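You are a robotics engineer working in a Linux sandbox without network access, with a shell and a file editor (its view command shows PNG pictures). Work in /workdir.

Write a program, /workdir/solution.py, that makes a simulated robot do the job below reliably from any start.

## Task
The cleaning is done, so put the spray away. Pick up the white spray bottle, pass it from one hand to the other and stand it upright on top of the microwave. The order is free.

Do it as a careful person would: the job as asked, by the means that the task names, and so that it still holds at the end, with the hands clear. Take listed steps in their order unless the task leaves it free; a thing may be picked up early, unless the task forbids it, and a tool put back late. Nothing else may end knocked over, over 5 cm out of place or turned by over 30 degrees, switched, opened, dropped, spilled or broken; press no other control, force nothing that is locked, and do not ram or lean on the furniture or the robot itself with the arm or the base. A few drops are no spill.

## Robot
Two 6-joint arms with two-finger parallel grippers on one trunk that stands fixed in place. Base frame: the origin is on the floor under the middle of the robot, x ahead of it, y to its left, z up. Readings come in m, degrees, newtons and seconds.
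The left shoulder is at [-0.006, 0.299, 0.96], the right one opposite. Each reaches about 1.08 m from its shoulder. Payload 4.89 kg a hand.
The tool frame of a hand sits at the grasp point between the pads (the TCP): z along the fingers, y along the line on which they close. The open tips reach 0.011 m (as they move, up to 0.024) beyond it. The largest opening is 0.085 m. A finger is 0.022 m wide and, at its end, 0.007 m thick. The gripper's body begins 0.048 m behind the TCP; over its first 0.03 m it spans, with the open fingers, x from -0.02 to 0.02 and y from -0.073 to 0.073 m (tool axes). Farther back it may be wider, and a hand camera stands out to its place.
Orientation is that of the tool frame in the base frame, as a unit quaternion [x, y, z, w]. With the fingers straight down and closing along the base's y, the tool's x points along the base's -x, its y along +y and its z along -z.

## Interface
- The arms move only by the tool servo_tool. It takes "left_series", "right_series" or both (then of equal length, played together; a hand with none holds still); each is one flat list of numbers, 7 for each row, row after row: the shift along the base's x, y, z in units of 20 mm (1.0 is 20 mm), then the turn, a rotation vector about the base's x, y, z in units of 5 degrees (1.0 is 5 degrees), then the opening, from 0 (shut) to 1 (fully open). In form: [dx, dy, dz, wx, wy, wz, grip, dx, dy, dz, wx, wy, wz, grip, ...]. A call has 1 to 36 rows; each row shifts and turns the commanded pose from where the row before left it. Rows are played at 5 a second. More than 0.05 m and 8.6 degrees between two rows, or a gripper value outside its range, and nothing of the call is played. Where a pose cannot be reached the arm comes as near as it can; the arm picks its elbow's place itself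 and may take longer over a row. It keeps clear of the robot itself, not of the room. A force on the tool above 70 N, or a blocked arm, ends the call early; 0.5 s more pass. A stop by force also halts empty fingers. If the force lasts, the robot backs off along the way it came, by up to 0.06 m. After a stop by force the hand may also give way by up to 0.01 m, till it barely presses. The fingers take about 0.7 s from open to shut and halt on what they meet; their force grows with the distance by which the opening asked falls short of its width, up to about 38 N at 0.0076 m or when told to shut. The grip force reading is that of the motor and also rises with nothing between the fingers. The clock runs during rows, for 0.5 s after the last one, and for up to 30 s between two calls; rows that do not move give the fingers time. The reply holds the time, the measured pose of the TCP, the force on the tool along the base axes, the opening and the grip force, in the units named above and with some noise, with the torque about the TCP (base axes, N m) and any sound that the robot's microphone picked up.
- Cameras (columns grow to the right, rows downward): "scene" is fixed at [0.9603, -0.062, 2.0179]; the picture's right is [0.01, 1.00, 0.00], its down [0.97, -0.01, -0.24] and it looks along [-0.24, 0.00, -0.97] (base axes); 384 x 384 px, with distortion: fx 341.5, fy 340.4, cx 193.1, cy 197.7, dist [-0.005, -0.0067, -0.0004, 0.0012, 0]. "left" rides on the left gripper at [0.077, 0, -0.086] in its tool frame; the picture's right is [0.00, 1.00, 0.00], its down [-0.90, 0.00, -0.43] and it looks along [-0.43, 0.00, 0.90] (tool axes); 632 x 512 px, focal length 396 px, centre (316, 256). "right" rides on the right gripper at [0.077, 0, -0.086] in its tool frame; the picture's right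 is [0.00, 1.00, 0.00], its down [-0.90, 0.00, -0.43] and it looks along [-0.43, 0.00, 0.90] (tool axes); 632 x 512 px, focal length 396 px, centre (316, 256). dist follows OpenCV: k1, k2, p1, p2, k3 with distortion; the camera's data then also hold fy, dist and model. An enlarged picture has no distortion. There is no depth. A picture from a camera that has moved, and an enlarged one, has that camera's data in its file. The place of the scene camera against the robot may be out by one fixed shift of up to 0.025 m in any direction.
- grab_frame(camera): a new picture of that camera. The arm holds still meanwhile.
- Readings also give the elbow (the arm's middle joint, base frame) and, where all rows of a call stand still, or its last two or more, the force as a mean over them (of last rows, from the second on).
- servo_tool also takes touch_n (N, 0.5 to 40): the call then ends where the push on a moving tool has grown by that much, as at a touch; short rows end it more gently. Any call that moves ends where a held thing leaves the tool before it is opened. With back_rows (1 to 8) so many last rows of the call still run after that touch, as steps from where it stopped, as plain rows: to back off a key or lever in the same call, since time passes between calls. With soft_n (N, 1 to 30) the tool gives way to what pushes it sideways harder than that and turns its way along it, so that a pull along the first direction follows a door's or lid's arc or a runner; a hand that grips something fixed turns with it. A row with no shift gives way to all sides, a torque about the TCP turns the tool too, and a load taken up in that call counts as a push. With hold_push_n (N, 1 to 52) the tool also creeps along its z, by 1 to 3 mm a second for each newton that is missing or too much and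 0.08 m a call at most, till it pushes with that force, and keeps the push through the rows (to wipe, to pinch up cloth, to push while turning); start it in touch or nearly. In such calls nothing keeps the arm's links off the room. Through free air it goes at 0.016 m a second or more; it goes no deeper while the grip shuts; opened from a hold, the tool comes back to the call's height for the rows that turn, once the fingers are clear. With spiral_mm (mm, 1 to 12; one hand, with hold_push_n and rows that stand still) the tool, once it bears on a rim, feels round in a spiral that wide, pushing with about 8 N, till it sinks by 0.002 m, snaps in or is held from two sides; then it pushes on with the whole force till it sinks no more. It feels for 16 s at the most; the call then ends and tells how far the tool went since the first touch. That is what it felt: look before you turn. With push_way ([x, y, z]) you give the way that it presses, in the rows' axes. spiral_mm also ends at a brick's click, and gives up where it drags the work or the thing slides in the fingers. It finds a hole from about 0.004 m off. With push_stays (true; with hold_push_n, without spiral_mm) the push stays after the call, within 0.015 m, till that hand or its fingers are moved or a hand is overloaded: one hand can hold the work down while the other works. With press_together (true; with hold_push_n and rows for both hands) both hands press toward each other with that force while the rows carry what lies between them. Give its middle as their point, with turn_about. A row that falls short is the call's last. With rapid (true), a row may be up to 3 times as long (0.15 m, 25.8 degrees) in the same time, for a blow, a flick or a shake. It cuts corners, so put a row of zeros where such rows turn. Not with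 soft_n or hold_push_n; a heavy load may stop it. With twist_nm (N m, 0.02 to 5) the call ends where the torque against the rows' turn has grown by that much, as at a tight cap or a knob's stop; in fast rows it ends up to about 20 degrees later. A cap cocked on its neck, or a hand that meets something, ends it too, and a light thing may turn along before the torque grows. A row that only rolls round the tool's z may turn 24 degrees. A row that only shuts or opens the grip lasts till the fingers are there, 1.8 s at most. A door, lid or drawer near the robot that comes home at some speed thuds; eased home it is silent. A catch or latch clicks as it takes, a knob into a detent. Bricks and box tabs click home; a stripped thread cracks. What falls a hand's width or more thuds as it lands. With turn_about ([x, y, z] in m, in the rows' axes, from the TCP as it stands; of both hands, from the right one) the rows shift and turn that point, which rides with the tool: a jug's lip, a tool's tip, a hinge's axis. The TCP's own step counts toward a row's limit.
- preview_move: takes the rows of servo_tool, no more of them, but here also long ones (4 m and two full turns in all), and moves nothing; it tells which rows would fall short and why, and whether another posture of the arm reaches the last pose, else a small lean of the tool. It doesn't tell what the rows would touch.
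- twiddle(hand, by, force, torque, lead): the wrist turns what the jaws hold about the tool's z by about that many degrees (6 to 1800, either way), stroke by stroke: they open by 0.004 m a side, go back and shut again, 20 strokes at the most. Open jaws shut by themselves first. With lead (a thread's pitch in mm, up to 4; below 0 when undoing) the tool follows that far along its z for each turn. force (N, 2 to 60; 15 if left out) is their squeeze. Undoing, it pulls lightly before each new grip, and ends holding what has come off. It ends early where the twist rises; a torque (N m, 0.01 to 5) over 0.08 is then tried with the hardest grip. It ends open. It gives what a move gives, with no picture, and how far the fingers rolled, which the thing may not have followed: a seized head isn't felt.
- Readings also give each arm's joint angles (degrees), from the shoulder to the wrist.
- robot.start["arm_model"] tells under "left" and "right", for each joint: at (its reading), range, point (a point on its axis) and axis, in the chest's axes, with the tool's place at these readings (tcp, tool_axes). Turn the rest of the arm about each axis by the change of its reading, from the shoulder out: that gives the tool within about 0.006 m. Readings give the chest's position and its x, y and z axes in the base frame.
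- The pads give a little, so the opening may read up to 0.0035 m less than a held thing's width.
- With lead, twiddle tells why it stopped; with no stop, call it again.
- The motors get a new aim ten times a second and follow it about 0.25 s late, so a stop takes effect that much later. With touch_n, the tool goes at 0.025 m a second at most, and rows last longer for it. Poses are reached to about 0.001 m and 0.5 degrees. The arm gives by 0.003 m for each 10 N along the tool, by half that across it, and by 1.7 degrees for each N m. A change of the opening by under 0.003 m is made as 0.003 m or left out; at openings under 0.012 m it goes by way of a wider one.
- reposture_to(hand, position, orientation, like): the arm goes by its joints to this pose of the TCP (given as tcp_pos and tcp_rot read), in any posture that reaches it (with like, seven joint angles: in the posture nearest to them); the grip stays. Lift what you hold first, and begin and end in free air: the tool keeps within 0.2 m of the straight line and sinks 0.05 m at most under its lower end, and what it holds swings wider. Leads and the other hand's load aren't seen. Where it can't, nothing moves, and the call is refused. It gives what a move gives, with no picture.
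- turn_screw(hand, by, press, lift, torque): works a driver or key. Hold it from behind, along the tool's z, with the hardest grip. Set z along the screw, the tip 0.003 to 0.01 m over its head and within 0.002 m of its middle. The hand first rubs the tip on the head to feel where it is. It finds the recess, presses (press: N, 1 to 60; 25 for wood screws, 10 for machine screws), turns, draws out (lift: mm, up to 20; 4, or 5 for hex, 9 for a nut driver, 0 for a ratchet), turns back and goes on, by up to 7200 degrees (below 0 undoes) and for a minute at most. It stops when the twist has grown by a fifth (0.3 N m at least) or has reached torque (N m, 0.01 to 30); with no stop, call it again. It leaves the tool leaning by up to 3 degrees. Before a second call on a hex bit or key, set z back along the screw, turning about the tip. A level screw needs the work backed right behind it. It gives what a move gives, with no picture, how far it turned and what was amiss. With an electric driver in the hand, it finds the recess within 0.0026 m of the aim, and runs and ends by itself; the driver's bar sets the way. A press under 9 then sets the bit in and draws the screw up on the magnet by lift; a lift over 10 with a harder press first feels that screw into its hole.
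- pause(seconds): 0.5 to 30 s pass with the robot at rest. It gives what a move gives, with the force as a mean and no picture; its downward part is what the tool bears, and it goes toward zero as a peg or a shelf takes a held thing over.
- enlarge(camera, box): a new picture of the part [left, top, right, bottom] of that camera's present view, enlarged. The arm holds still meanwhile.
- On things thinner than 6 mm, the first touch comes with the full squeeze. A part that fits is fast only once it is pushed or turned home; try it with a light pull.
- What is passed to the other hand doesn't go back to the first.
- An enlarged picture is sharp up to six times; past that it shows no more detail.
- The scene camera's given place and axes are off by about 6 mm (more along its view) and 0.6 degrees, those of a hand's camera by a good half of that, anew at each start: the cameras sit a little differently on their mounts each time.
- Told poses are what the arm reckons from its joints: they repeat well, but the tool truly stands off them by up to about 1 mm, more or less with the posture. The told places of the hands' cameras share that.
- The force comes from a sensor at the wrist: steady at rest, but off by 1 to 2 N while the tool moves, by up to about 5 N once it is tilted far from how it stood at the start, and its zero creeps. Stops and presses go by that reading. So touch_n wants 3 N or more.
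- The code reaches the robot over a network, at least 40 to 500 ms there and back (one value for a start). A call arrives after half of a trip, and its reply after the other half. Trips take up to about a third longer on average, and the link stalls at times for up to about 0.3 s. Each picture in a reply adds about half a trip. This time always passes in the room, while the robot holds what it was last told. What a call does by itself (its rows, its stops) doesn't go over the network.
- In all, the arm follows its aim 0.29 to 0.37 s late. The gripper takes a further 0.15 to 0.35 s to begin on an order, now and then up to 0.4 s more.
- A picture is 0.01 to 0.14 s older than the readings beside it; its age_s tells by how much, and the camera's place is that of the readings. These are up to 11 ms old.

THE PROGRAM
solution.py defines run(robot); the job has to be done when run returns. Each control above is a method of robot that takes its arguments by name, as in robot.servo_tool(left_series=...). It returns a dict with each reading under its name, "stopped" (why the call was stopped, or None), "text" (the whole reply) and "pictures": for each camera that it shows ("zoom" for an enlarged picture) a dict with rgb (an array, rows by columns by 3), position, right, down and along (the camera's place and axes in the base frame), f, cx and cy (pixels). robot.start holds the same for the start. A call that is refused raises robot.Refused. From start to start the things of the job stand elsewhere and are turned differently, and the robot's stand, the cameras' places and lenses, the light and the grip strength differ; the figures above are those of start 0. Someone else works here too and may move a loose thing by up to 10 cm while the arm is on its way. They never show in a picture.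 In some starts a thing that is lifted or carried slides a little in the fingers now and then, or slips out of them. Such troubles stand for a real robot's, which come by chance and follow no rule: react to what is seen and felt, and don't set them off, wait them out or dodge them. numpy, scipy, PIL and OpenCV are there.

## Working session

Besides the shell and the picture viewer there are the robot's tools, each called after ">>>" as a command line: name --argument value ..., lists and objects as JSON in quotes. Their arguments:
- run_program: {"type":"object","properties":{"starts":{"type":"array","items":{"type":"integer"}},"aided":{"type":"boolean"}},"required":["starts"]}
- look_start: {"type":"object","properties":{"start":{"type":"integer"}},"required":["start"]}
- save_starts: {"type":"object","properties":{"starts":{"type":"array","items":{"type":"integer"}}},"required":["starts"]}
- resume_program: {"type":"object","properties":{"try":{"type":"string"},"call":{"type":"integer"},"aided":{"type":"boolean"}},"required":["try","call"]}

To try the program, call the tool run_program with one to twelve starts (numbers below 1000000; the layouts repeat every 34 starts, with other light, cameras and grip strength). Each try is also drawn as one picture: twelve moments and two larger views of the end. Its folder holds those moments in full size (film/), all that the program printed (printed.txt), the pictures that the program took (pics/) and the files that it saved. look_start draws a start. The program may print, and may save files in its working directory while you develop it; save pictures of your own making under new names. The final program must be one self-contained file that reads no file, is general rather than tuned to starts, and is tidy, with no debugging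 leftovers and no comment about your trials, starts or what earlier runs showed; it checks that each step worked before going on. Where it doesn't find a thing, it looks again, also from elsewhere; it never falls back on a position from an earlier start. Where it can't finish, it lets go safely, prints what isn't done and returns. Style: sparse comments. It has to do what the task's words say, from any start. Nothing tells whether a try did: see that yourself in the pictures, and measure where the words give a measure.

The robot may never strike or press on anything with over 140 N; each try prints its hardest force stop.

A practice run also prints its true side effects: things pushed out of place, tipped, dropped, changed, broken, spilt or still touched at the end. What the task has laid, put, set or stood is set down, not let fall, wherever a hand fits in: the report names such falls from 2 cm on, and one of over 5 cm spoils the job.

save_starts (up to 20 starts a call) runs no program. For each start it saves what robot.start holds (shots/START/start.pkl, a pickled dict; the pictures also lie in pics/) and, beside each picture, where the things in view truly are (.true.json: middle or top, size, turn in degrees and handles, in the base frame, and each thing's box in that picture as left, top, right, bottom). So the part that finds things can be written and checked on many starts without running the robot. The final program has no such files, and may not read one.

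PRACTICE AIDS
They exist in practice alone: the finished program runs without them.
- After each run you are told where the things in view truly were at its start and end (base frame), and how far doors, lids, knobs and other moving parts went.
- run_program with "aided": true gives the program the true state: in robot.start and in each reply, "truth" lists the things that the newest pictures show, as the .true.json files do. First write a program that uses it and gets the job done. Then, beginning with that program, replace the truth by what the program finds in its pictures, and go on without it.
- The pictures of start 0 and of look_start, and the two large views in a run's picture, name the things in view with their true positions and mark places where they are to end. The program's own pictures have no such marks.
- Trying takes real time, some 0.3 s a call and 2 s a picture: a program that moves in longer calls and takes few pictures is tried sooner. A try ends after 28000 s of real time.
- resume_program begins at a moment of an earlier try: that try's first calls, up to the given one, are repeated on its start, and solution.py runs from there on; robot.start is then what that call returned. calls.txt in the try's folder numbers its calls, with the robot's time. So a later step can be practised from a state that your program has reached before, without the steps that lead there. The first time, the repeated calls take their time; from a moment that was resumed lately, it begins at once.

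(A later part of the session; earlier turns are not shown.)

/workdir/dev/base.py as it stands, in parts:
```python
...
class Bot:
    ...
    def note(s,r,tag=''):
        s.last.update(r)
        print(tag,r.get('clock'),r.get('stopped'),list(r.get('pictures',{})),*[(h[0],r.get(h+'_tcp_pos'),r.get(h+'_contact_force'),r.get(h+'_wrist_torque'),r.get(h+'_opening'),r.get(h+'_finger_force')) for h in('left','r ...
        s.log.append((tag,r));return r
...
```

>>> run_program --starts '[0]' --aided true

```text
start 0: the program ran to its end; ended at 43 s after 27 calls; force stops 0; side effects: spray is still touched; picture: runs/003_start0/film.png
truly, at the start (base frame, m): spray bottle middle [0.642, 0.141, 0.895], turned -96.0 degrees; microwave top top [0.886, -0.221, 1.03], turned -135.0 degrees; microwave power dial middle [0.617, -0.197, 0.954], turned to 180.0 degrees (shut 0.0, open 180.0); spray bottle trigger middle [0.646, 0.178, 0.985], turned to -0.0 degrees (shut 0.0, open 20.0)
truly, at the end (base frame, m): spray bottle middle [0.55, 0.097, 1.164], turned 60.0 degrees; microwave top top [0.886, -0.221, 1.03], turned -135.0 degrees; spray bottle trigger middle [0.53, 0.064, 1.254], turned to -0.0 degrees (shut 0.0, open 20.0); microwave power dial middle [0.617, -0.197, 0.954], turned to 180.0 degrees (shut 0.0, open 180.0); mug middle [0.566, 0.008, 0.807], turned -135.0 degrees
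truly, parts that move: microwave power dial turns from 0 (shut) to 180 (open) degrees: 180 at the start, 180 to 180 on the way, 180 at the end; spray bottle trigger turns from 0 (shut) to 20 (open) degrees: -0 at the start, -0 to -0 on the way, -0 at the end; microwave door turns from 0 (shut) to 100 (open) degrees: 0 at the start, 0 to 0 on the way, 0 at the end; lunch box lid turns from 0 (shut) to 105 (open) degrees: -0 at the start, -0 to -0 on the way, -0 at the end; microwave timer dial turns from 0 (shut) to 300 (open) degrees: 0 at the start, 0 to 0 on the way, 0 at the end
0.02], 0.024, 37.8) ('r', [0.45, -0.0739, 1.2202], [0.5, -1.4, 1.7], [-0.13, 0.19, 0.12], 0.0853, 0.0)
turn 20.1 None [] ('l', [0.5506, 0.0999, 1.2999], [0.2, -0.1, -7.8], [0.0, 0.02, 0.0], 0.024, 37.9) ('r', [0.4504, -0.0739, 1.2199], [0.6, -0.5, 1.8], [-0.2, 0.18, 0.08], 0.0853, 0.1)
pic None None ['right'] ('l', None, None, None, None, None) ('r', None, None, None, None, None)
turn 22.9 None [] ('l', [0.5503, 0.0996, 1.3], [0.1, 0.0, -7.7], [-0.02, 0.0, -0.02], 0.024, 37.9) ('r', [0.4504, -0.0739, 1.2198], [0.7, -0.2, 1.8], [-0.21, 0.18, 0.07], 0.0853, 0.1)
pic None None ['right'] ('l', None, None, None, None, None) ('r', None, None, None, None, None)
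turn 25.9 None [] ('l', [0.5497, 0.1005, 1.3001], [0.0, 0.0, -7.9], [-0.02, -0.04, 0.01], 0.024, 38.2) ('r', [0.4503, -0.0739, 1.2199], [0.8, -0.3, 2.1], [-0.23, 0.21, 0.09], 0.0853, 0.0)
pic None None ['right'] ('l', None, None, None, None, None) ('r', None, None, None, None, None)
turn 28.5 None [] ('l', [0.5502, 0.0998, 1.3006], [-0.1, -0.5, -7.7], [0.07, -0.05, 0.0], 0.024, 37.2) ('r', [0.4503, -0.0739, 1.2199], [1.0, -1.0, 1.2], [-0.11, 0.21, 0.18], 0.0853, 0.0)
pic None None ['right'] ('l', None, None, None, None, None) ('r', None, None, None, None, None)
turn 33.0 None [] ('l', [0.5509, 0.0998, 1.3002], [0.2, 0.4, -7.8], [-0.06, 0.01, 0.0], 0.024, 37.5) ('r', [0.4505, -0.0738, 1.2198], [0.6, 0.0, 1.6], [-0.22, 0.2, 0.07], 0.0853, 0.0)
pic None None ['right'] ('l', None, None, None, None, None) ('r', None, None, None, None, None)
turn 36.0 None [] ('l', [0.5493, 0.0997, 1.3003], [0.1, 0.4, -8.2], [-0.07, 0.03, -0.02], 0.024, 38.4) ('r', [0.4503, -0.0738, 1.2199], [1.2, -0.6, 1.7], [-0.2, 0.25, 0.17], 0.0853, 0.1)
pic None None ['right'] ('l', None, None, None, None, None) ('r', None, None, None, None, None)
turn 38.9 None [] ('l', [0.5499, 0.1006, 1.3002], [0.0, -0.2, -8.1], [0.03, 0.01, 0.0], 0.024, 37.6) ('r', [0.4504, -0.0738, 1.2199], [0.8, -0.4, 1.6], [-0.18, 0.23, 0.12], 0.0853, 0.1)
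pic None None ['right'] ('l', None, None, None, None, None) ('r', None, None, None, None, None)
turn 41.8 None [] ('l', [0.5506, 0.1003, 1.3001], [0.1, 0.0, -7.9], [0.03, 0.02, 0.01], 0.024, 37.9) ('r', [0.4504, -0.0738, 1.2198], [1.1, -0.5, 1.6], [-0.18, 0.24, 0.16], 0.0853, 0.0)
pic None None ['right'] ('l', None, None, None, None, None) ('r', None, None, None, None, None)
zoom None None ['zoom'] ('l', None, None, None, None, None) ('r', None, None, None, None, None)
2.00 times; it has an f, cx and cy of its own
```

```bash
cd /workdir; ls -R runs/003_start0 | head -80; head -40 runs/003_start0/printed.txt | cut -c1-260; cat runs/003_start0/calls.txt | head -8 | cut -c1-200
```

```text
runs/003_start0:
calls.txt
film
film.png
log.pkl
pics
printed.txt
solution.py

runs/003_start0/film:
00_0s.png
01_5s.png
02_5s.png
03_11s.png
04_18s.png
05_18s.png
06_26s.png
07_26s.png
08_33s.png
09_39s.png
10_39s.png
11_43s.png

runs/003_start0/pics:
000_left.json
000_left.png
000_right.json
000_right.png
000_scene.json
000_scene.png
002_left.json
002_left.png
005_left.json
005_left.png
009_left.json
009_left.png
015_right.json
015_right.png
017_right.json
017_right.png
020_right.json
020_right.png
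022_right.json
022_right.png
025_right.json
025_right.png
027_right.json
027_right.png
030_right.json
030_right.png
032_right.json
032_right.png
033_zoom.json
033_zoom.png
above 3.1 None [] ('l', [0.6426, 0.141, 1.1809], [0.1, -0.1, 0.4], [0.0, 0.0, 0.0], 0.0853, 0.0) ('r', [0.4545, -0.3277, 1.2749], [-0.1, 0.1, -0.5], [0.02, -0.03, 0.01], 0.0853, 0.1)
clock: 3.1
left_tcp_pos: [0.6426, 0.141, 1.1809]
left_tcp_rot: [-0.67, 0.742, 0.002, -0.001]
left_contact_force: [0.1, -0.1, 0.4]
left_wrist_torque: [0.0, 0.0, 0.0]
left_opening: 0.0853
left_finger_force: 0.0
left_joint angles: [13.6, 20.1, 0.0, 60.4, 80.3, 90.1, 97.8]
left_elbow: [0.201, 0.3789, 1.3588]
right_tcp_pos: [0.4545, -0.3277, 1.2749]
right_tcp_rot: [-0.001, 1.0, 0.0, 0.002]
right_contact_force: [-0.1, 0.1, -0.5]
right_wrist_torque: [0.02, -0.03, 0.01]
right_opening: 0.0853
right_finger_force: 0.1
right_joint angles: [-6.1, -11.5, 0.0, 80.5, 69.2, 90.0, -6.3]
right_elbow: [-0.0228, -0.404, 1.3769]
left joints allow a turn about the tool's z of: [270.0, -70.0]
chest position: [-0.0002, -0.0001, 0.9601]
chest axes: [[1.0, 0.0, 0.0], [0.0, 1.0, 0.0001], [0.0, -0.0001, 1.0]]
pic None None ['left'] ('l', None, None, None, None, None) ('r', None, None, None, None, None)
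taken
near 5.3 None [] ('l', [0.6406, 0.136, 1.0804], [0.0, -0.1, 0.7], [0.02, -0.01, 0.01], 0.0853, 0.0) ('r', [0.4544, -0.3277, 1.2749], [0.1, 0.0, -0.2], [0.04, 0.0, 0.02], 0.0853, 0.1)
pic None None ['left'] ('l', None, None, None, None, None) ('r', None, None, None, None, None)
at 7.8 None [] ('l', [0.6415, 0.1364, 1.0126], [0.1, 0.1, 0.5], [-0.03, 0.01, 0.01], 0.0853, 0.1) ('r', [0.4545, -0.3276, 1.2748], [0.1, 0.2, -0.2], [0.01, 0.0, 0.01], 0.0853, 0.0)
grip 10.9 None [] ('l', [0.6413, 0.1361, 1.013], [-0.3, 1.2, 0.3], [0.04, -0.02, 0.01], 0.024, 37.1) ('r', [0.4545, -0.3276, 1.2749], [0.2, 0.2, -0.3], [0.0, 0.02, 0.01], 0.0853, 0.1)
pic None None ['left'] ('l', None, None, None, None, None) ('r', None, None, None, None, None)
lift 13.7 None [] ('l', [0.6426, 0.1415, 1.1104], [0.2, -0.2, -8.1], [0.0, 0.0, -0.02], 0.024, 37.2) ('r', [0.4547, -0.3275, 1.2748], [0.0, 0.0, -0.4], [0.04, -0.01, 0.01], 0.0853, 0.0)
pause 15.1 None [] ('l', [0.6427, 0.1411, 1.1102], [-0.3, 0.0, -8.1], [-0.02, -0.06, -0.02], 0.024, 37.9) ('r', [0.4547, -0.3276, 1.2748], [0.1, 0.0, -0.2], [0.04, -0.01, 0.01], 0.0853, 0.0)
hand 18.4 None [] ('l', [0.5495, 0.101, 1.3002], [0.4, -0.2, -8.0], [0.02, 0.06, -0.02], 0.024, 37.8) ('r', [0.45, -0.0739, 1.2202], [0.5, -1.4, 1.7], [-0.13, 0.19, 0.12], 0.0853, 0.0)
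turn 20.1 None [] ('l', [0.5506, 0.0999, 1.2999], [0.2, -0.1, -7.8], [0.0, 0.02, 0.0], 0.024, 37.9) ('r', [0.4504, -0.0739, 1.2199], [0.6, -0.5, 1.8], [-0.2, 0.18, 0.08], 0.0853, 0.1)
pic None None ['right'] ('l', None, None, None, None, None) ('r', None, None, None, None, None)
turn 22.9 None [] ('l', [0.5503, 0.0996, 1.3], [0.1, 0.0, -7.7], [-0.02, 0.0, -0.02], 0.024, 37.9) ('r', [0.4504, -0.0739, 1.2198], [0.7, -0.2, 1.8], [-0.21, 0.18, 0.07], 0.0853, 0.1)
pic None None ['right'] ('l', None, None, None, None, None) ('r', None, None, None, None, None)
turn 25.9 None [] ('l', [0.5497, 0.1005, 1.3001], [0.0, 0.0, -7.9], [-0.02, -0.04, 0.01], 0.024, 38.2) ('r', [0.4503, -0.0739, 1.2199], [0.8, -0.3, 2.1], [-0.23, 0.21, 0.09], 0.0853, 0.0)
pic None None ['right'] ('l', None, None, None, None, None) ('r', None, None, None, None, None)
turn 28.5 None [] ('l', [0.5502, 0.0998, 1.3006], [-0.1, -0.5, -7.7], [0.07, -0.05, 0.0], 0.024, 37.2) ('r', [0.4503, -0.0739, 1.2199], [1.0, -1.0, 1.2], [-0.11, 0.21, 0.18], 0.0853, 0.0)
pic None None ['right'] ('l', None, None, None, None, None) ('r', None, None, None, None, None)
turn 33.0 None [] ('l', [0.5509, 0.0998, 1.3002], [0.2, 0.4, -7.8], [-0.06, 0.01, 0.0], 0.024, 37.5) ('r', [0.4505, -0.0738, 1.2198], [0.6, 0.0, 1.6], [-0.22, 0.2, 0.07], 0.0853, 0.0)
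1 3.1 s servo_tool
2 3.5 s grab_frame
3 5.3 s servo_tool
4 5.8 s grab_frame
5 7.8 s servo_tool
6 10.9 s servo_tool
7 11.4 s grab_frame
8 13.7 s servo_tool
```

View /workdir/runs/003_start0/film.png

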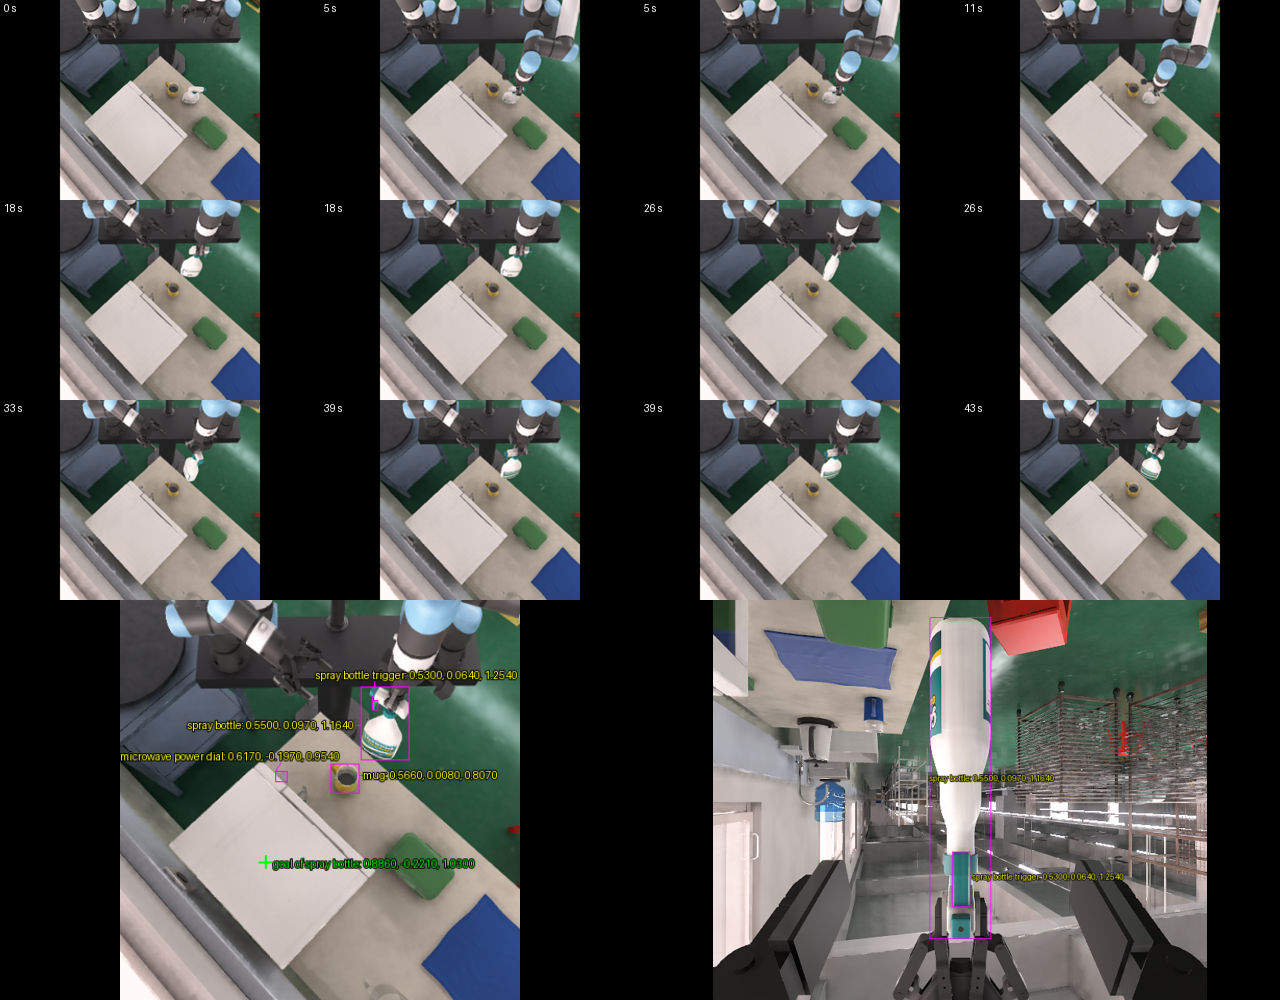

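```bash
cd /workdir; cat > dev/mont.py <<'E'
import sys,cv2,numpy as np
out,cols,scale=sys.argv[1],int(sys.argv[2]),float(sys.argv[3])
ims=[cv2.imread(f) for f in sys.argv[4:]]
h,w=ims[0].shape[:2];h=int(h*scale);w=int(w*scale)
ims=[cv2.putText(cv2.resize(im,(w,h),interpolation=cv2.INTER_AREA),f.split('/')[-1][:-4],(5,15),0,0.5,(0,255,255),1) for f,im in zip(sys.argv[4:],ims)]
while len(ims)%cols: ims.append(ims[0]*0)
cv2.imwrite(out,np.vstack([np.hstack(ims[r:r+cols]) for r in range(0,len(ims),cols)]))
E
P=runs/003_start0/pics; python3 dev/mont.py dev/a.png 3 1 $P/002_left.png $P/005_left.png $P/009_left.png $P/015_right.png $P/020_right.png $P/027_right.png
```

```text
(no output)
```

View /workdir/dev/a.png

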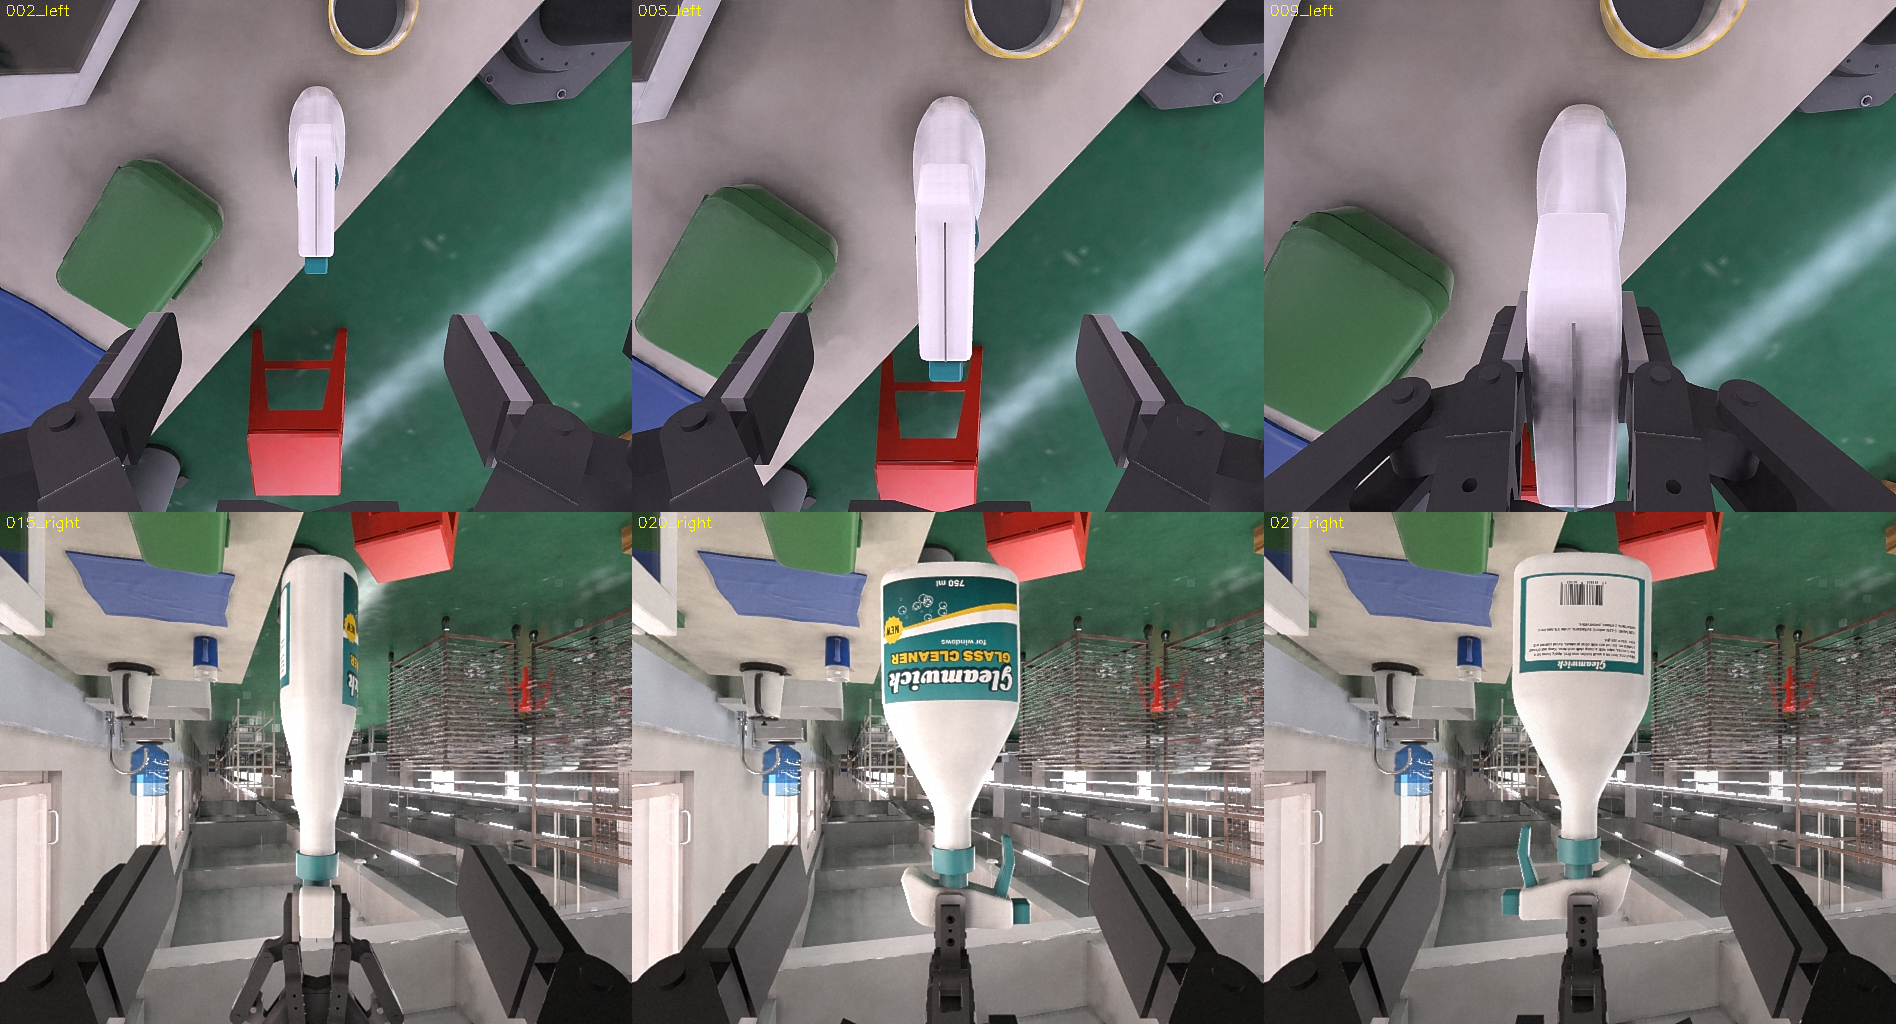

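```bash
cd /workdir; cat > dev/rect.py <<'E'
import pickle,numpy as np,cv2,sys
sys.path.insert(0,'dev')
from base import *
log=pickle.load(open('runs/003_start0/log.pkl','rb'))
V=[];last=None
for tag,r in log:
    if 'left_tcp_pos' in r: last=r
    if 'right' in r.get('pictures',{}):
        p=r['pictures']['right'];T={t['name']:t for t in r['truth']}
        b=T['spray bottle'];print(b,T.get('spray bottle trigger',{}).get('pivot'),last['left_tcp_pos'],[k for k in r])
        V.append((p,b,last))
out=[]
for i,side in ((2,0),(5,0),(0,1),(7,1)):
    p,b,last=V[i];R=Rot.from_quat(last['left_tcp_rot']).as_matrix();n=-R[:,0];up=-R[:,2];l=np.cross(up,n)
    o=np.array(last['left_tcp_pos'])-up*(0.253)
    u,v=np.meshgrid(np.arange(-225,225)/3000,np.arange(870,-30,-1)/3000)
    X=o+u[...,None]*(l if side else n)+v[...,None]*up-p['position']
    d=X@p['along'];im=cv2.remap(p['rgb'][...,::-1],(p['cx']-.5+p['f']*(X@p['right'])/d).astype('f4'),(p['cy']-.5+p['f']*(X@p['down'])/d).astype('f4'),cv2.INTER_CUBIC)
    im=im.copy()
    for z in range(0,290,10):
        y=870-z*3
        for x in range(-70,80,10): cv2.circle(im,(225+x*3,y),1,(0,0,255),-1)
        cv2.putText(im,str(z),(0,y),0,.4,(0,255,255))
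    cv2.line(im,(225,0),(225,900),(0,0,255))
    out.append(im)
cv2.imwrite('dev/a.png',np.hstack(out))
E
python3 dev/rect.py
```

```text
{'name': 'spray bottle', 'centre': [0.552, 0.105, 1.177], 'size': [0.111, 0.058, 0.27], 'yaw': -120.0, 'tilt': 0, 'foot_top_z': [1.041, 1.312]} None [0.5506, 0.0999, 1.2999] ['stopped', 'text', 'taken', 'truth', 'pictures']
{'name': 'spray bottle', 'centre': [0.549, 0.103, 1.171], 'size': [0.111, 0.058, 0.27], 'yaw': -75.0, 'tilt': 1, 'foot_top_z': [1.035, 1.307]} [0.541, 0.136, 1.283] [0.5503, 0.0996, 1.3] ['stopped', 'text', 'taken', 'truth', 'pictures']
{'name': 'spray bottle', 'centre': [0.547, 0.102, 1.172], 'size': [0.111, 0.058, 0.27], 'yaw': -30.0, 'tilt': 1, 'foot_top_z': [1.036, 1.307]} [0.517, 0.119, 1.284] [0.5497, 0.1005, 1.3001] ['stopped', 'text', 'taken', 'truth', 'pictures']
{'name': 'spray bottle', 'centre': [0.548, 0.103, 1.171], 'size': [0.111, 0.058, 0.27], 'yaw': -60.0, 'tilt': 1, 'foot_top_z': [1.035, 1.307]} [0.532, 0.133, 1.284] [0.5502, 0.0998, 1.3006] ['stopped', 'text', 'taken', 'truth', 'pictures']
{'name': 'spray bottle', 'centre': [0.554, 0.101, 1.164], 'size': [0.111, 0.058, 0.27], 'yaw': -165.0, 'tilt': 1, 'foot_top_z': [1.028, 1.3]} [0.587, 0.109, 1.277] [0.5509, 0.0998, 1.3002] ['stopped', 'text', 'taken', 'truth', 'pictures']
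{'name': 'spray bottle', 'centre': [0.553, 0.098, 1.164], 'size': [0.111, 0.058, 0.27], 'yaw': 150.0, 'tilt': 1, 'foot_top_z': [1.028, 1.3]} [0.582, 0.081, 1.277] [0.5493, 0.0997, 1.3003] ['stopped', 'text', 'taken', 'truth', 'pictures']
{'name': 'spray bottle', 'centre': [0.553, 0.098, 1.164], 'size': [0.111, 0.058, 0.27], 'yaw': 105.0, 'tilt': 1, 'foot_top_z': [1.028, 1.3]} [0.56, 0.064, 1.277] [0.5499, 0.1006, 1.3002] ['stopped', 'text', 'taken', 'truth', 'pictures']
{'name': 'spray bottle', 'centre': [0.55, 0.097, 1.164], 'size': [0.111, 0.058, 0.27], 'yaw': 60.0, 'tilt': 1, 'foot_top_z': [1.028, 1.3]} [0.532, 0.067, 1.276] [0.5506, 0.1003, 1.3001] ['stopped', 'text', 'taken', 'truth', 'pictures']
```

View /workdir/dev/a.png

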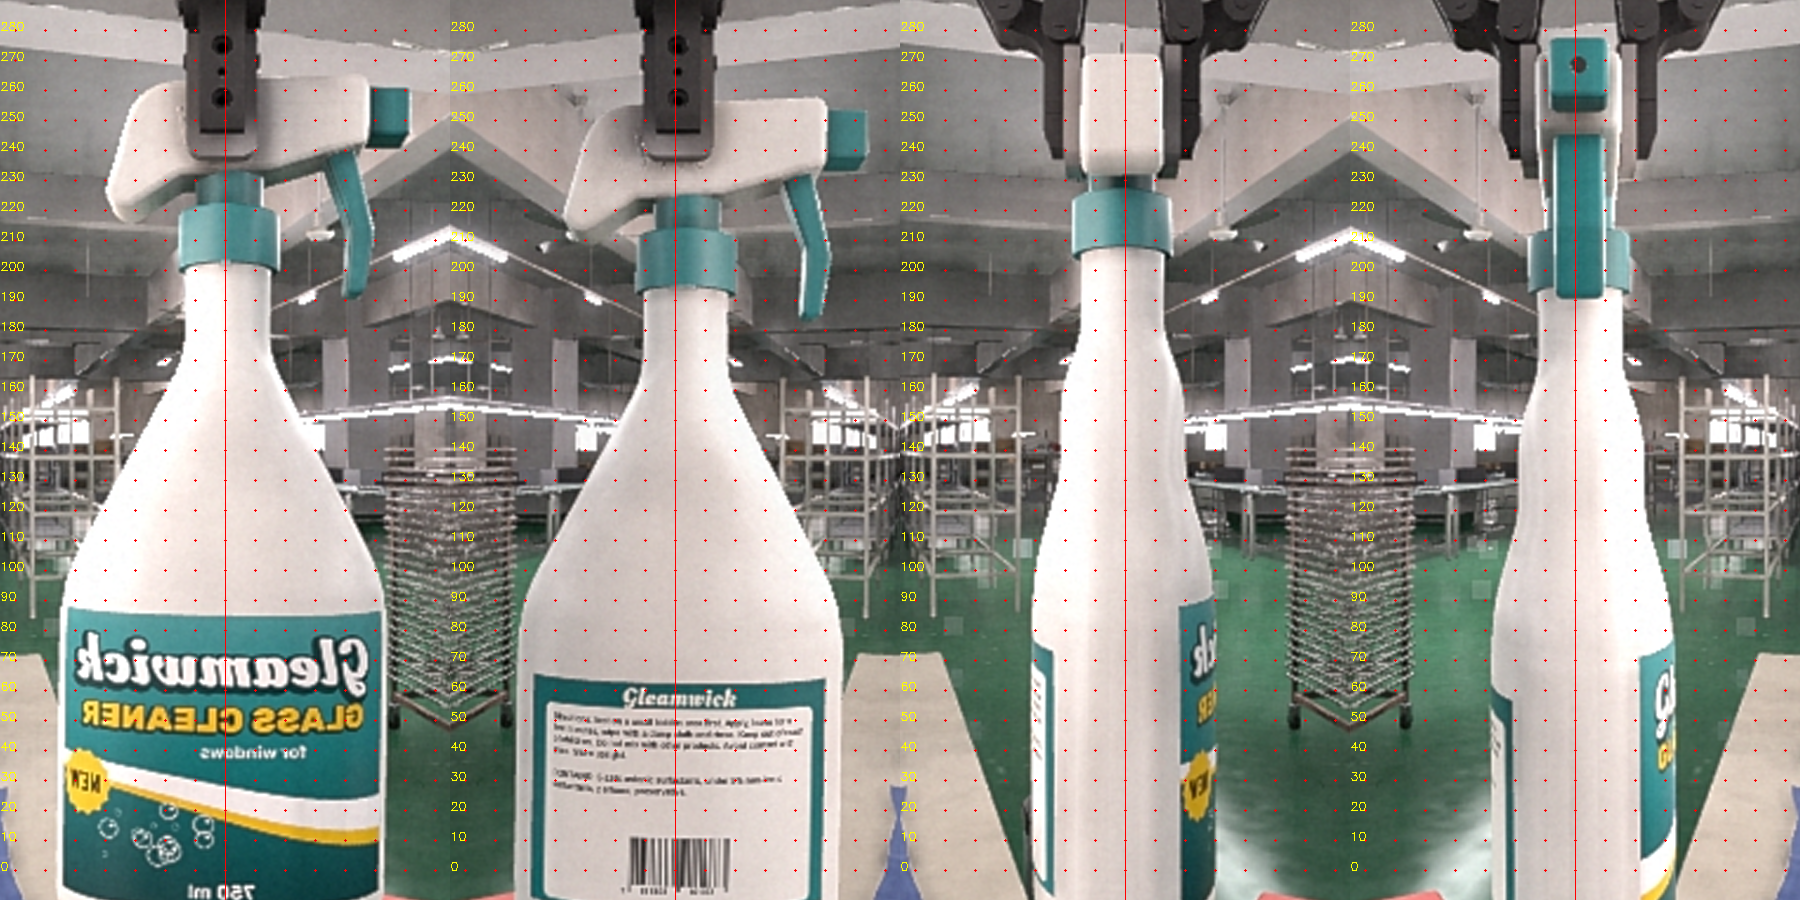

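```bash
cd /workdir; cat > dev/base.py <<'E'
import pickle
import numpy as np, cv2
from scipy.spatial.transform import Rotation as Rot
np.set_printoptions(precision=4,suppress=True,linewidth=180)
UP=np.array([0,0,1.])
def frame(z,x):
    z=np.array(z,float);z/=np.linalg.norm(z);x=np.array(x,float);x-=z*(x@z);x/=np.linalg.norm(x)
    return np.c_[x,np.cross(z,x),z]
def hd(a): return np.array([np.cos(np.radians(a)),np.sin(np.radians(a)),0])
def wrap(a): return (a+180)%360-180
def pitched(h,p):
    p=np.radians(p); z=hd(h)*np.cos(p)+[0,0,-np.sin(p)]; x=-hd(h)*np.sin(p)+[0,0,-np.cos(p)]
    return frame(z,x)
class Bot:
    def __init__(s,robot):
        s.r=robot;s.last=dict(robot.start);s.grip={'left':1.,'right':1.};s.log=[('start',robot.start)]
    def pose(s,h): return np.array(s.last[h+'_tcp_pos']),Rot.from_quat(s.last[h+'_tcp_rot']).as_matrix()
    def note(s,r,tag=''):
        s.last.update(r)
        T={t['name']:t for t in r.get('truth',[])};b=T.get('spray bottle')
        if 'clock' in r: print(tag,r['clock'],r['stopped'],*[(h[0],r[h+'_tcp_pos'],r[h+'_contact_force'],r[h+'_opening']) for h in('left','right')],*[l for l in r['text'].split('\n') if not l.startswith(('left','right','chest','clock'))])
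        if b: print('   truth',b['centre'],b['yaw'],b['tilt'])
        s.log.append((tag,r));return r
    def pic(s,c,tag='pic'): return s.note(s.r.grab_frame(camera=c),tag)
    def move(s,tag='',v=0.04,**kw):
        goals={h:kw.pop(h) for h in('left','right') if h in kw};D={}
        for h,path in goals.items():
            if isinstance(path,tuple): path=[path]
            p0,R0=s.pose(h);rows=[]
            for p,R in path:
                d=np.array(p)-p0;w=np.degrees(Rot.from_matrix(R@R0.T).as_rotvec())
                n=max(1,int(np.ceil(np.linalg.norm(d)/v)),int(np.ceil(np.linalg.norm(w)/8)))
                rows+=[np.r_[d/n/.02,w/n/5]]*n;p0,R0=np.array(p),R
            rows=np.array(rows);D[h]=np.array([np.convolve(c,[.5,.5]) for c in rows.T]).T
        n=max(len(r) for r in D.values())
        for k in range(0,n,36):
            a={h+'_series':[float(x) for i in range(k,min(n,k+36)) for x in np.r_[r[i] if i<len(r) else np.zeros(6),s.grip[h]]] for h,r in D.items()}
            r=s.note(s.r.servo_tool(**a,**kw),tag)
            if r['stopped']: break
        return r
    def fingers(s,h,g,n=2):
        s.grip[h]=g
        return s.note(s.r.servo_tool(**{h+'_series':[0,0,0,0,0,0,g]*n}),'grip')
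    def save(s): pickle.dump(s.log,open('log.pkl','wb'))
E
cat dev/base.py > solution.py; cat >> solution.py <<'E'
def run(robot):
    b=Bot(robot)
    try: job(b,robot)
    finally: b.save()
def job(b,robot):
    def truth(r):
        T={t['name']:t for t in r['truth']}.get('spray bottle')
        if T is None: T={t['name']:t for t in b.pic('scene')['truth']}['spray bottle']
        N=wrap(T['yaw']+180);return np.array(T['centre'])-.0055*hd(N)-.135*UP,N
    M=np.array({t['name']:t for t in robot.start['truth']}['microwave top']['top'])
    o,N=truth(robot.start)
    h=N if -110<N<150 else wrap(N+180)
    flip=0 if h==N else -180
    def within(p,r):
        d=p[:2]-[.06,.42];return np.r_[[.06,.42]+d*min(1,r/np.linalg.norm(d)),p[2]]
    H=np.array([.55,.06,1.02]);A=40;P=10
    b.move('above',left=(within(o+.40*UP,.76),pitched(h,90)),right=(H+.19*UP-hd(A)*.16,pitched(A,P)))
    o,N=truth(b.pic('left'));h=h+wrap(N+flip-h)
    b.pic('right')
    b.grip['left']=.8
    b.move('near',left=(within(o+.31*UP,.845),pitched(h,90)))
    o,N=truth(b.pic('left'));h=h+wrap(N+flip-h)
    b.move('at',v=.02,left=[(within(o+.295*UP,.855),pitched(h,90)),(o+.252*UP,pitched(h,90))])
    b.pic('left')
    b.fingers('left',0)
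    r=b.move('lift',v=.025,left=(within(o+.39*UP,.79),pitched(h,90)))
    b.pic('left')
    if r['left_opening']<.015: 
        b.note(robot.pause(seconds=2),'lost');b.pic('scene');return
    e=A+flip
    r=b.move('hand',left=[((b.pose('left')[0]+H+.252*UP)/2,pitched((h+e)/2,90)),(H+.252*UP,pitched(e,90))])
    o,N=truth(b.pic('right'))
    b.pic('left')
    if r['left_opening']<.015: 
        b.note(robot.pause(seconds=2),'lost');b.pic('scene');return
    b.move('take',v=.03,right=(o+.191*UP-.003*hd(A),pitched(A,P)))
    b.pic('right')
    b.fingers('right',0)
    b.fingers('left',.9)
    b.pic('right')
    b.move('clear',left=[(b.pose('left')[0]+.07*UP,pitched(e,90)),(np.array([.45,.2,1.36]),pitched(e,90))])
    G=M+[-.05,0,0]
    p=b.pose('right')[0]
    b.move('carry',right=[(np.r_[p[:2],1.28],pitched(A,P)),(np.r_[G[:2],1.28],pitched(10,P)),(np.r_[G[:2],1.255],pitched(10,P))])
    b.pic('right')
    b.move('down',v=.004,right=(np.r_[G[:2],1.20],pitched(10,P)),touch_n=6)
    b.note(robot.pause(seconds=.5),'pause')
    b.fingers('right',1)
    b.move('back',right=(b.pose('right')[0]-.2*hd(10)+.03*UP,pitched(10,P)))
    b.pic('right');b.pic('scene')
E
```

```text
(no output)
```

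>>> run_program --starts '[0,1,22]' --aided true

```text
start 0: the program ran to its end; ended at 19 s after 12 calls; force stops 0; side effects: none; picture: runs/004_start0/film.png
truly, at the start (base frame, m): spray bottle middle [0.642, 0.141, 0.895], turned -96.0 degrees; microwave top top [0.886, -0.221, 1.03], turned -135.0 degrees; microwave power dial middle [0.617, -0.197, 0.954], turned to 180.0 degrees (shut 0.0, open 180.0); spray bottle trigger middle [0.646, 0.178, 0.985], turned to -0.0 degrees (shut 0.0, open 20.0)
truly, at the end (base frame, m): spray bottle middle [0.637, 0.141, 0.895], turned -96.0 degrees; microwave top top [0.886, -0.221, 1.03], turned -135.0 degrees; microwave door middle [0.798, -0.054, 0.901], turned to 0.0 degrees (shut 0.0, open 100.0); mug middle [0.566, 0.008, 0.807], turned -135.0 degrees; microwave power dial middle [0.617, -0.197, 0.954], turned to 180.0 degrees (shut 0.0, open 180.0); lunch box lid middle [0.883, 0.258, 0.827], turned to -0.0 degrees (shut 0.0, open 105.0); lunch box middle [0.884, 0.256, 0.781], turned -135.0 degrees
truly, parts that move: microwave power dial turns from 0 (shut) to 180 (open) degrees: 180 at the start, 180 to 180 on the way, 180 at the end; spray bottle trigger turns from 0 (shut) to 20 (open) degrees: -0 at the start, -0 to -0 on the way, -0 at the end; microwave door turns from 0 (shut) to 100 (open) degrees: 0 at the start, 0 to 0 on the way, 0 at the end; microwave timer dial turns from 0 (shut) to 300 (open) degrees: 0 at the start, 0 to 0 on the way, 0 at the end; lunch box lid turns from 0 (shut) to 105 (open) degrees: -0 at the start, -0 to -0 on the way, -0 at the end
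above 3.3 None ('l', [0.6415, 0.1358, 1.161], [-0.2, -0.5, 0.0], 0.0853) ('r', [0.4262, -0.0425, 1.2105], [0.2, -1.8, 1.9], 0.0853)
   truth [0.642, 0.141, 0.895] -96.0 0
   truth [0.642, 0.141, 0.895] -96.0 0
   truth [0.642, 0.141, 0.895] -96.0 0
near 6.5 None ('l', [0.6413, 0.1358, 1.0695], [0.0, 0.0, 0.2], 0.0685) ('r', [0.4265, -0.0427, 1.2104], [0.1, -1.5, 1.9], 0.0853)
   truth [0.642, 0.141, 0.895] -96.0 0
   truth [0.642, 0.141, 0.895] -96.0 0
at 9.2 None ('l', [0.6412, 0.1354, 1.012], [0.0, 0.1, 0.6], 0.0685) ('r', [0.4266, -0.0427, 1.2104], [0.2, -1.6, 2.1], 0.0853)
   truth [0.642, 0.141, 0.895] -96.0 0
   truth [0.642, 0.141, 0.895] -96.0 0
grip 12.3 None ('l', [0.6412, 0.1354, 1.0122], [-0.2, 0.1, 0.8], 0.024) ('r', [0.4266, -0.0427, 1.2104], [0.2, -1.4, 2.2], 0.0853)
   truth [0.642, 0.141, 0.895] -96.0 0
lift 14.1 stopped in row 5 (left hand): the held thing left the tool; the commanded pose is now the measured one ('l', [0.6407, 0.1356, 1.1005], [0.0, 0.1, 0.1], 0.0) ('r', [0.4264, -0.0428, 1.2104], [0.1, -0.9, 2.2], 0.0853) stopped in row 5 (left hand): the held thing left the tool; the commanded pose is now the measured one
   truth [0.639, 0.141, 0.895] -96.0 1
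   truth [0.637, 0.141, 0.895] -96.0 0
lost 17.6 None ('l', [0.6409, 0.1357, 1.1004], [0.2, -0.2, 0.3], 0.0) ('r', [0.4266, -0.0427, 1.2104], [0.0, -1.3, 2.3], 0.0853)
   truth [0.637, 0.141, 0.895] -96.0 0
   truth [0.637, 0.141, 0.895] -96.0 0

start 1: the program ran to its end; ended at 41 s after 27 calls; force stops 0; side effects: none; picture: runs/004_start1/film.png
truly, at the start (base frame, m): spray bottle middle [0.701, 0.289, 0.895], turned 125.0 degrees; microwave top top [0.85, -0.186, 1.03], turned -135.0 degrees; microwave power dial middle [0.581, -0.162, 0.954], turned to 180.0 degrees (shut 0.0, open 180.0)
truly, at the end (base frame, m): spray bottle middle [0.808, -0.185, 1.165], turned -170.0 degrees; microwave power dial middle [0.581, -0.162, 0.954], turned to 180.0 degrees (shut 0.0, open 180.0); microwave timer dial middle [0.581, -0.162, 0.857], turned to 0.0 degrees (shut 0.0, open 300.0); microwave door middle [0.763, -0.019, 0.901], turned to 0.0 degrees (shut 0.0, open 100.0)
truly, parts that move: microwave power dial turns from 0 (shut) to 180 (open) degrees: 180 at the start, 180 to 180 on the way, 180 at the end; spray bottle trigger turns from 0 (shut) to 20 (open) degrees: -0 at the start, -0 to -0 on the way, -0 at the end; microwave timer dial turns from 0 (shut) to 300 (open) degrees: 0 at the start, 0 to 0 on the way, 0 at the end; microwave door turns from 0 (shut) to 100 (open) degrees: 0 at the start, 0 to 0 on the way, 0 at the end; lunch box lid turns from 0 (shut) to 105 (open) degrees: -0 at the start, -0 to -0 on the way, -0 at the end; microwave turntable turns from 0 (shut) to 90 (open) degrees: 0 at the start, 0 to 0 on the way, 0 at the end
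, 1.1503], [-0.1, -0.3, -8.3], 0.0239) ('r', [0.4281, -0.0437, 1.2098], [0.3, -1.0, -1.5], 0.0853)
   truth [0.702, 0.29, 1.033] 125.0 1
   truth [0.702, 0.29, 1.033] 125.0 1
hand 17.0 None ('l', [0.5504, 0.0598, 1.2718], [0.0, 0.0, -8.3], 0.0239) ('r', [0.428, -0.0438, 1.2097], [0.1, -0.8, -1.3], 0.0853)
   truth [0.553, 0.063, 1.154] -140.0 1
   truth [0.553, 0.063, 1.154] -140.0 1
   truth [0.553, 0.063, 1.154] -141.0 1
take 20.1 None ('l', [0.5506, 0.06, 1.2718], [0.3, 0.0, -7.9], 0.0239) ('r', [0.5459, 0.0582, 1.2101], [0.0, -1.0, -0.8], 0.0853)
   truth [0.553, 0.063, 1.154] -141.0 1
   truth [0.553, 0.063, 1.154] -141.0 1
grip 22.8 None ('l', [0.5501, 0.0602, 1.2715], [-1.7, 1.6, -8.5], 0.0239) ('r', [0.5463, 0.0577, 1.2098], [1.7, -2.5, -1.3], 0.0304)
   truth [0.553, 0.064, 1.154] -140.0 1
grip 24.7 None ('l', [0.5505, 0.0602, 1.2711], [0.5, -0.7, 0.0], 0.0771) ('r', [0.5468, 0.0581, 1.2092], [-0.1, -0.5, -2.5], 0.0304)
   truth [0.553, 0.064, 1.153] -140.0 1
   truth [0.553, 0.064, 1.153] -140.0 1
clear 27.6 None ('l', [0.4498, 0.1995, 1.36], [0.2, 0.0, -0.3], 0.0771) ('r', [0.5468, 0.0582, 1.2092], [0.5, -0.7, -3.1], 0.0304)
   truth [0.553, 0.064, 1.153] -140.0 1
carry 31.1 None ('l', [0.4499, 0.1994, 1.36], [-0.3, -0.3, 0.1], 0.0771) ('r', [0.7993, -0.1864, 1.2554], [0.2, -0.4, -8.2], 0.0304)
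   truth [0.808, -0.185, 1.2] -170.0 1
   truth [0.808, -0.185, 1.2] -170.0 1
down 34.7 stopped in row 12 (right hand): the force on the tool changed by as much as was asked; the commanded pose now lies on the row's line, as far along as the tool got ('l', [0.4498, 0.1995, 1.36], [-0.4, 0.1, -0.1], 0.0771) ('r', [0.7989, -0.1862, 1.2206], [0.1, -0.5, -4.8], 0.0304) stopped in row 12 (right hand): the force on the tool changed by as much as was asked; the commanded pose now lies on the row's line, as far along as the tool got
   truth [0.808, -0.185, 1.165] -170.0 0
pause 36.0 None ('l', [0.4498, 0.1995, 1.36], [0.0, 0.0, -0.5], 0.0771) ('r', [0.7991, -0.1862, 1.2206], [0.2, -0.4, -5.5], 0.0304)
   truth [0.808, -0.185, 1.165] -170.0 0
grip 37.9 None ('l', [0.4497, 0.1995, 1.36], [0.2, 0.0, -0.5], 0.0771) ('r', [0.7988, -0.1864, 1.2206], [0.7, -0.8, -0.6], 0.0848)
   truth [0.808, -0.185, 1.165] -170.0 0
back 40.2 None ('l', [0.4498, 0.1994, 1.36], [-0.1, -0.2, -0.2], 0.0771) ('r', [0.6023, -0.2211, 1.2505], [0.8, -0.5, -1.0], 0.0848)
   truth [0.808, -0.185, 1.165] -170.0 0
   truth [0.808, -0.185, 1.165] -170.0 0
   truth [0.808, -0.185, 1.165] -170.0 0

start 22: the program ran to its end; ended at 40 s after 27 calls; force stops 0; side effects: none; picture: runs/004_start22/film.png
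truly, at the start (base frame, m): spray bottle middle [0.874, 0.128, 0.895], turned -115.0 degrees; microwave top top [0.921, -0.186, 1.03], turned -135.0 degrees
truly, at the end (base frame, m): spray bottle middle [0.881, -0.185, 1.165], turned -170.0 degrees; microwave power dial middle [0.652, -0.162, 0.954], turned to 180.0 degrees (shut 0.0, open 180.0); microwave timer dial middle [0.652, -0.162, 0.857], turned to 0.0 degrees (shut 0.0, open 300.0); microwave door middle [0.834, -0.019, 0.901], turned to 0.0 degrees (shut 0.0, open 100.0)
truly, parts that move: spray bottle trigger turns from 0 (shut) to 20 (open) degrees: -0 at the start, -0 to -0 on the way, -0 at the end; microwave door turns from 0 (shut) to 100 (open) degrees: 0 at the start, 0 to 0 on the way, 0 at the end; microwave power dial turns from 0 (shut) to 180 (open) degrees: 180 at the start, 180 to 180 on the way, 180 at the end; lunch box lid turns from 0 (shut) to 105 (open) degrees: -0 at the start, -0 to -0 on the way, -0 at the end; microwave timer dial turns from 0 (shut) to 300 (open) degrees: 0 at the start, 0 to 0 on the way, 0 at the end; microwave turntable turns from 0 (shut) to 90 (open) degrees: 0 at the start, 0 to 0 on the way, 0 at the end
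023, 0.148, 1.1496], [0.9, 0.0, -6.7], 0.024) ('r', [0.4277, -0.0424, 1.2106], [-1.5, 2.8, -1.2], 0.0851)
   truth [0.804, 0.153, 1.032] -115.0 0
   truth [0.804, 0.153, 1.032] -115.0 0
hand 15.9 None ('l', [0.5495, 0.0601, 1.2717], [0.3, -0.2, -7.1], 0.024) ('r', [0.4277, -0.0423, 1.2106], [-1.5, 2.6, -1.1], 0.0851)
   truth [0.554, 0.063, 1.154] -140.0 0
   truth [0.554, 0.063, 1.154] -140.0 0
   truth [0.554, 0.064, 1.154] -140.0 0
take 18.9 None ('l', [0.5499, 0.0603, 1.2716], [0.0, -0.3, -7.1], 0.024) ('r', [0.548, 0.0579, 1.2099], [-1.3, 3.1, -0.9], 0.0851)
   truth [0.554, 0.064, 1.154] -140.0 0
   truth [0.554, 0.064, 1.154] -140.0 0
grip 21.5 None ('l', [0.55, 0.0601, 1.2716], [0.9, -0.8, -7.2], 0.024) ('r', [0.5474, 0.0572, 1.2098], [-2.6, 3.5, -1.1], 0.0304)
   truth [0.555, 0.063, 1.154] -140.0 0
grip 23.3 None ('l', [0.55, 0.0603, 1.272], [0.1, 0.2, 1.0], 0.0768) ('r', [0.5479, 0.0575, 1.2087], [-1.0, 3.5, -3.0], 0.0304)
   truth [0.555, 0.063, 1.153] -140.0 0
   truth [0.555, 0.063, 1.153] -140.0 0
clear 26.1 None ('l', [0.4496, 0.1994, 1.3602], [0.0, -0.4, 0.9], 0.0768) ('r', [0.5478, 0.0576, 1.2087], [-1.6, 3.1, -3.3], 0.0304)
   truth [0.555, 0.063, 1.153] -140.0 0
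carry 29.9 None ('l', [0.45, 0.1995, 1.36], [-0.6, 0.0, 1.2], 0.0768) ('r', [0.8712, -0.1858, 1.2565], [-0.7, 3.3, -10.1], 0.0304)
   truth [0.881, -0.184, 1.2] -170.0 0
   truth [0.881, -0.184, 1.2] -170.0 0
down 33.4 stopped in row 12 (right hand): the force on the tool changed by as much as was asked; the commanded pose now lies on the row's line, as far along as the tool got ('l', [0.4499, 0.1994, 1.36], [-0.5, -0.1, 1.1], 0.0768) ('r', [0.8711, -0.1862, 1.2209], [0.0, 3.0, -6.5], 0.0304) stopped in row 12 (right hand): the force on the tool changed by as much as was asked; the commanded pose now lies on the row's line, as far along as the tool got
   truth [0.881, -0.185, 1.165] -170.0 0
pause 34.5 None ('l', [0.45, 0.1994, 1.36], [-0.3, 0.1, 1.3], 0.0768) ('r', [0.871, -0.1862, 1.2209], [-0.3, 2.9, -7.9], 0.0304)
   truth [0.88, -0.185, 1.165] -170.0 0
grip 36.6 None ('l', [0.4498, 0.1994, 1.36], [-0.6, -0.3, 1.1], 0.0768) ('r', [0.8709, -0.1861, 1.2212], [-0.9, 2.7, -2.6], 0.0851)
   truth [0.881, -0.185, 1.165] -170.0 0
back 38.8 None ('l', [0.4497, 0.1993, 1.36], [-0.1, -0.1, 0.9], 0.0768) ('r', [0.6745, -0.2209, 1.2513], [-0.2, 3.1, -2.3], 0.0851)
   truth [0.881, -0.185, 1.165] -170.0 0
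   truth [0.881, -0.185, 1.165] -170.0 0
   truth [0.881, -0.185, 1.165] -170.0 0
```

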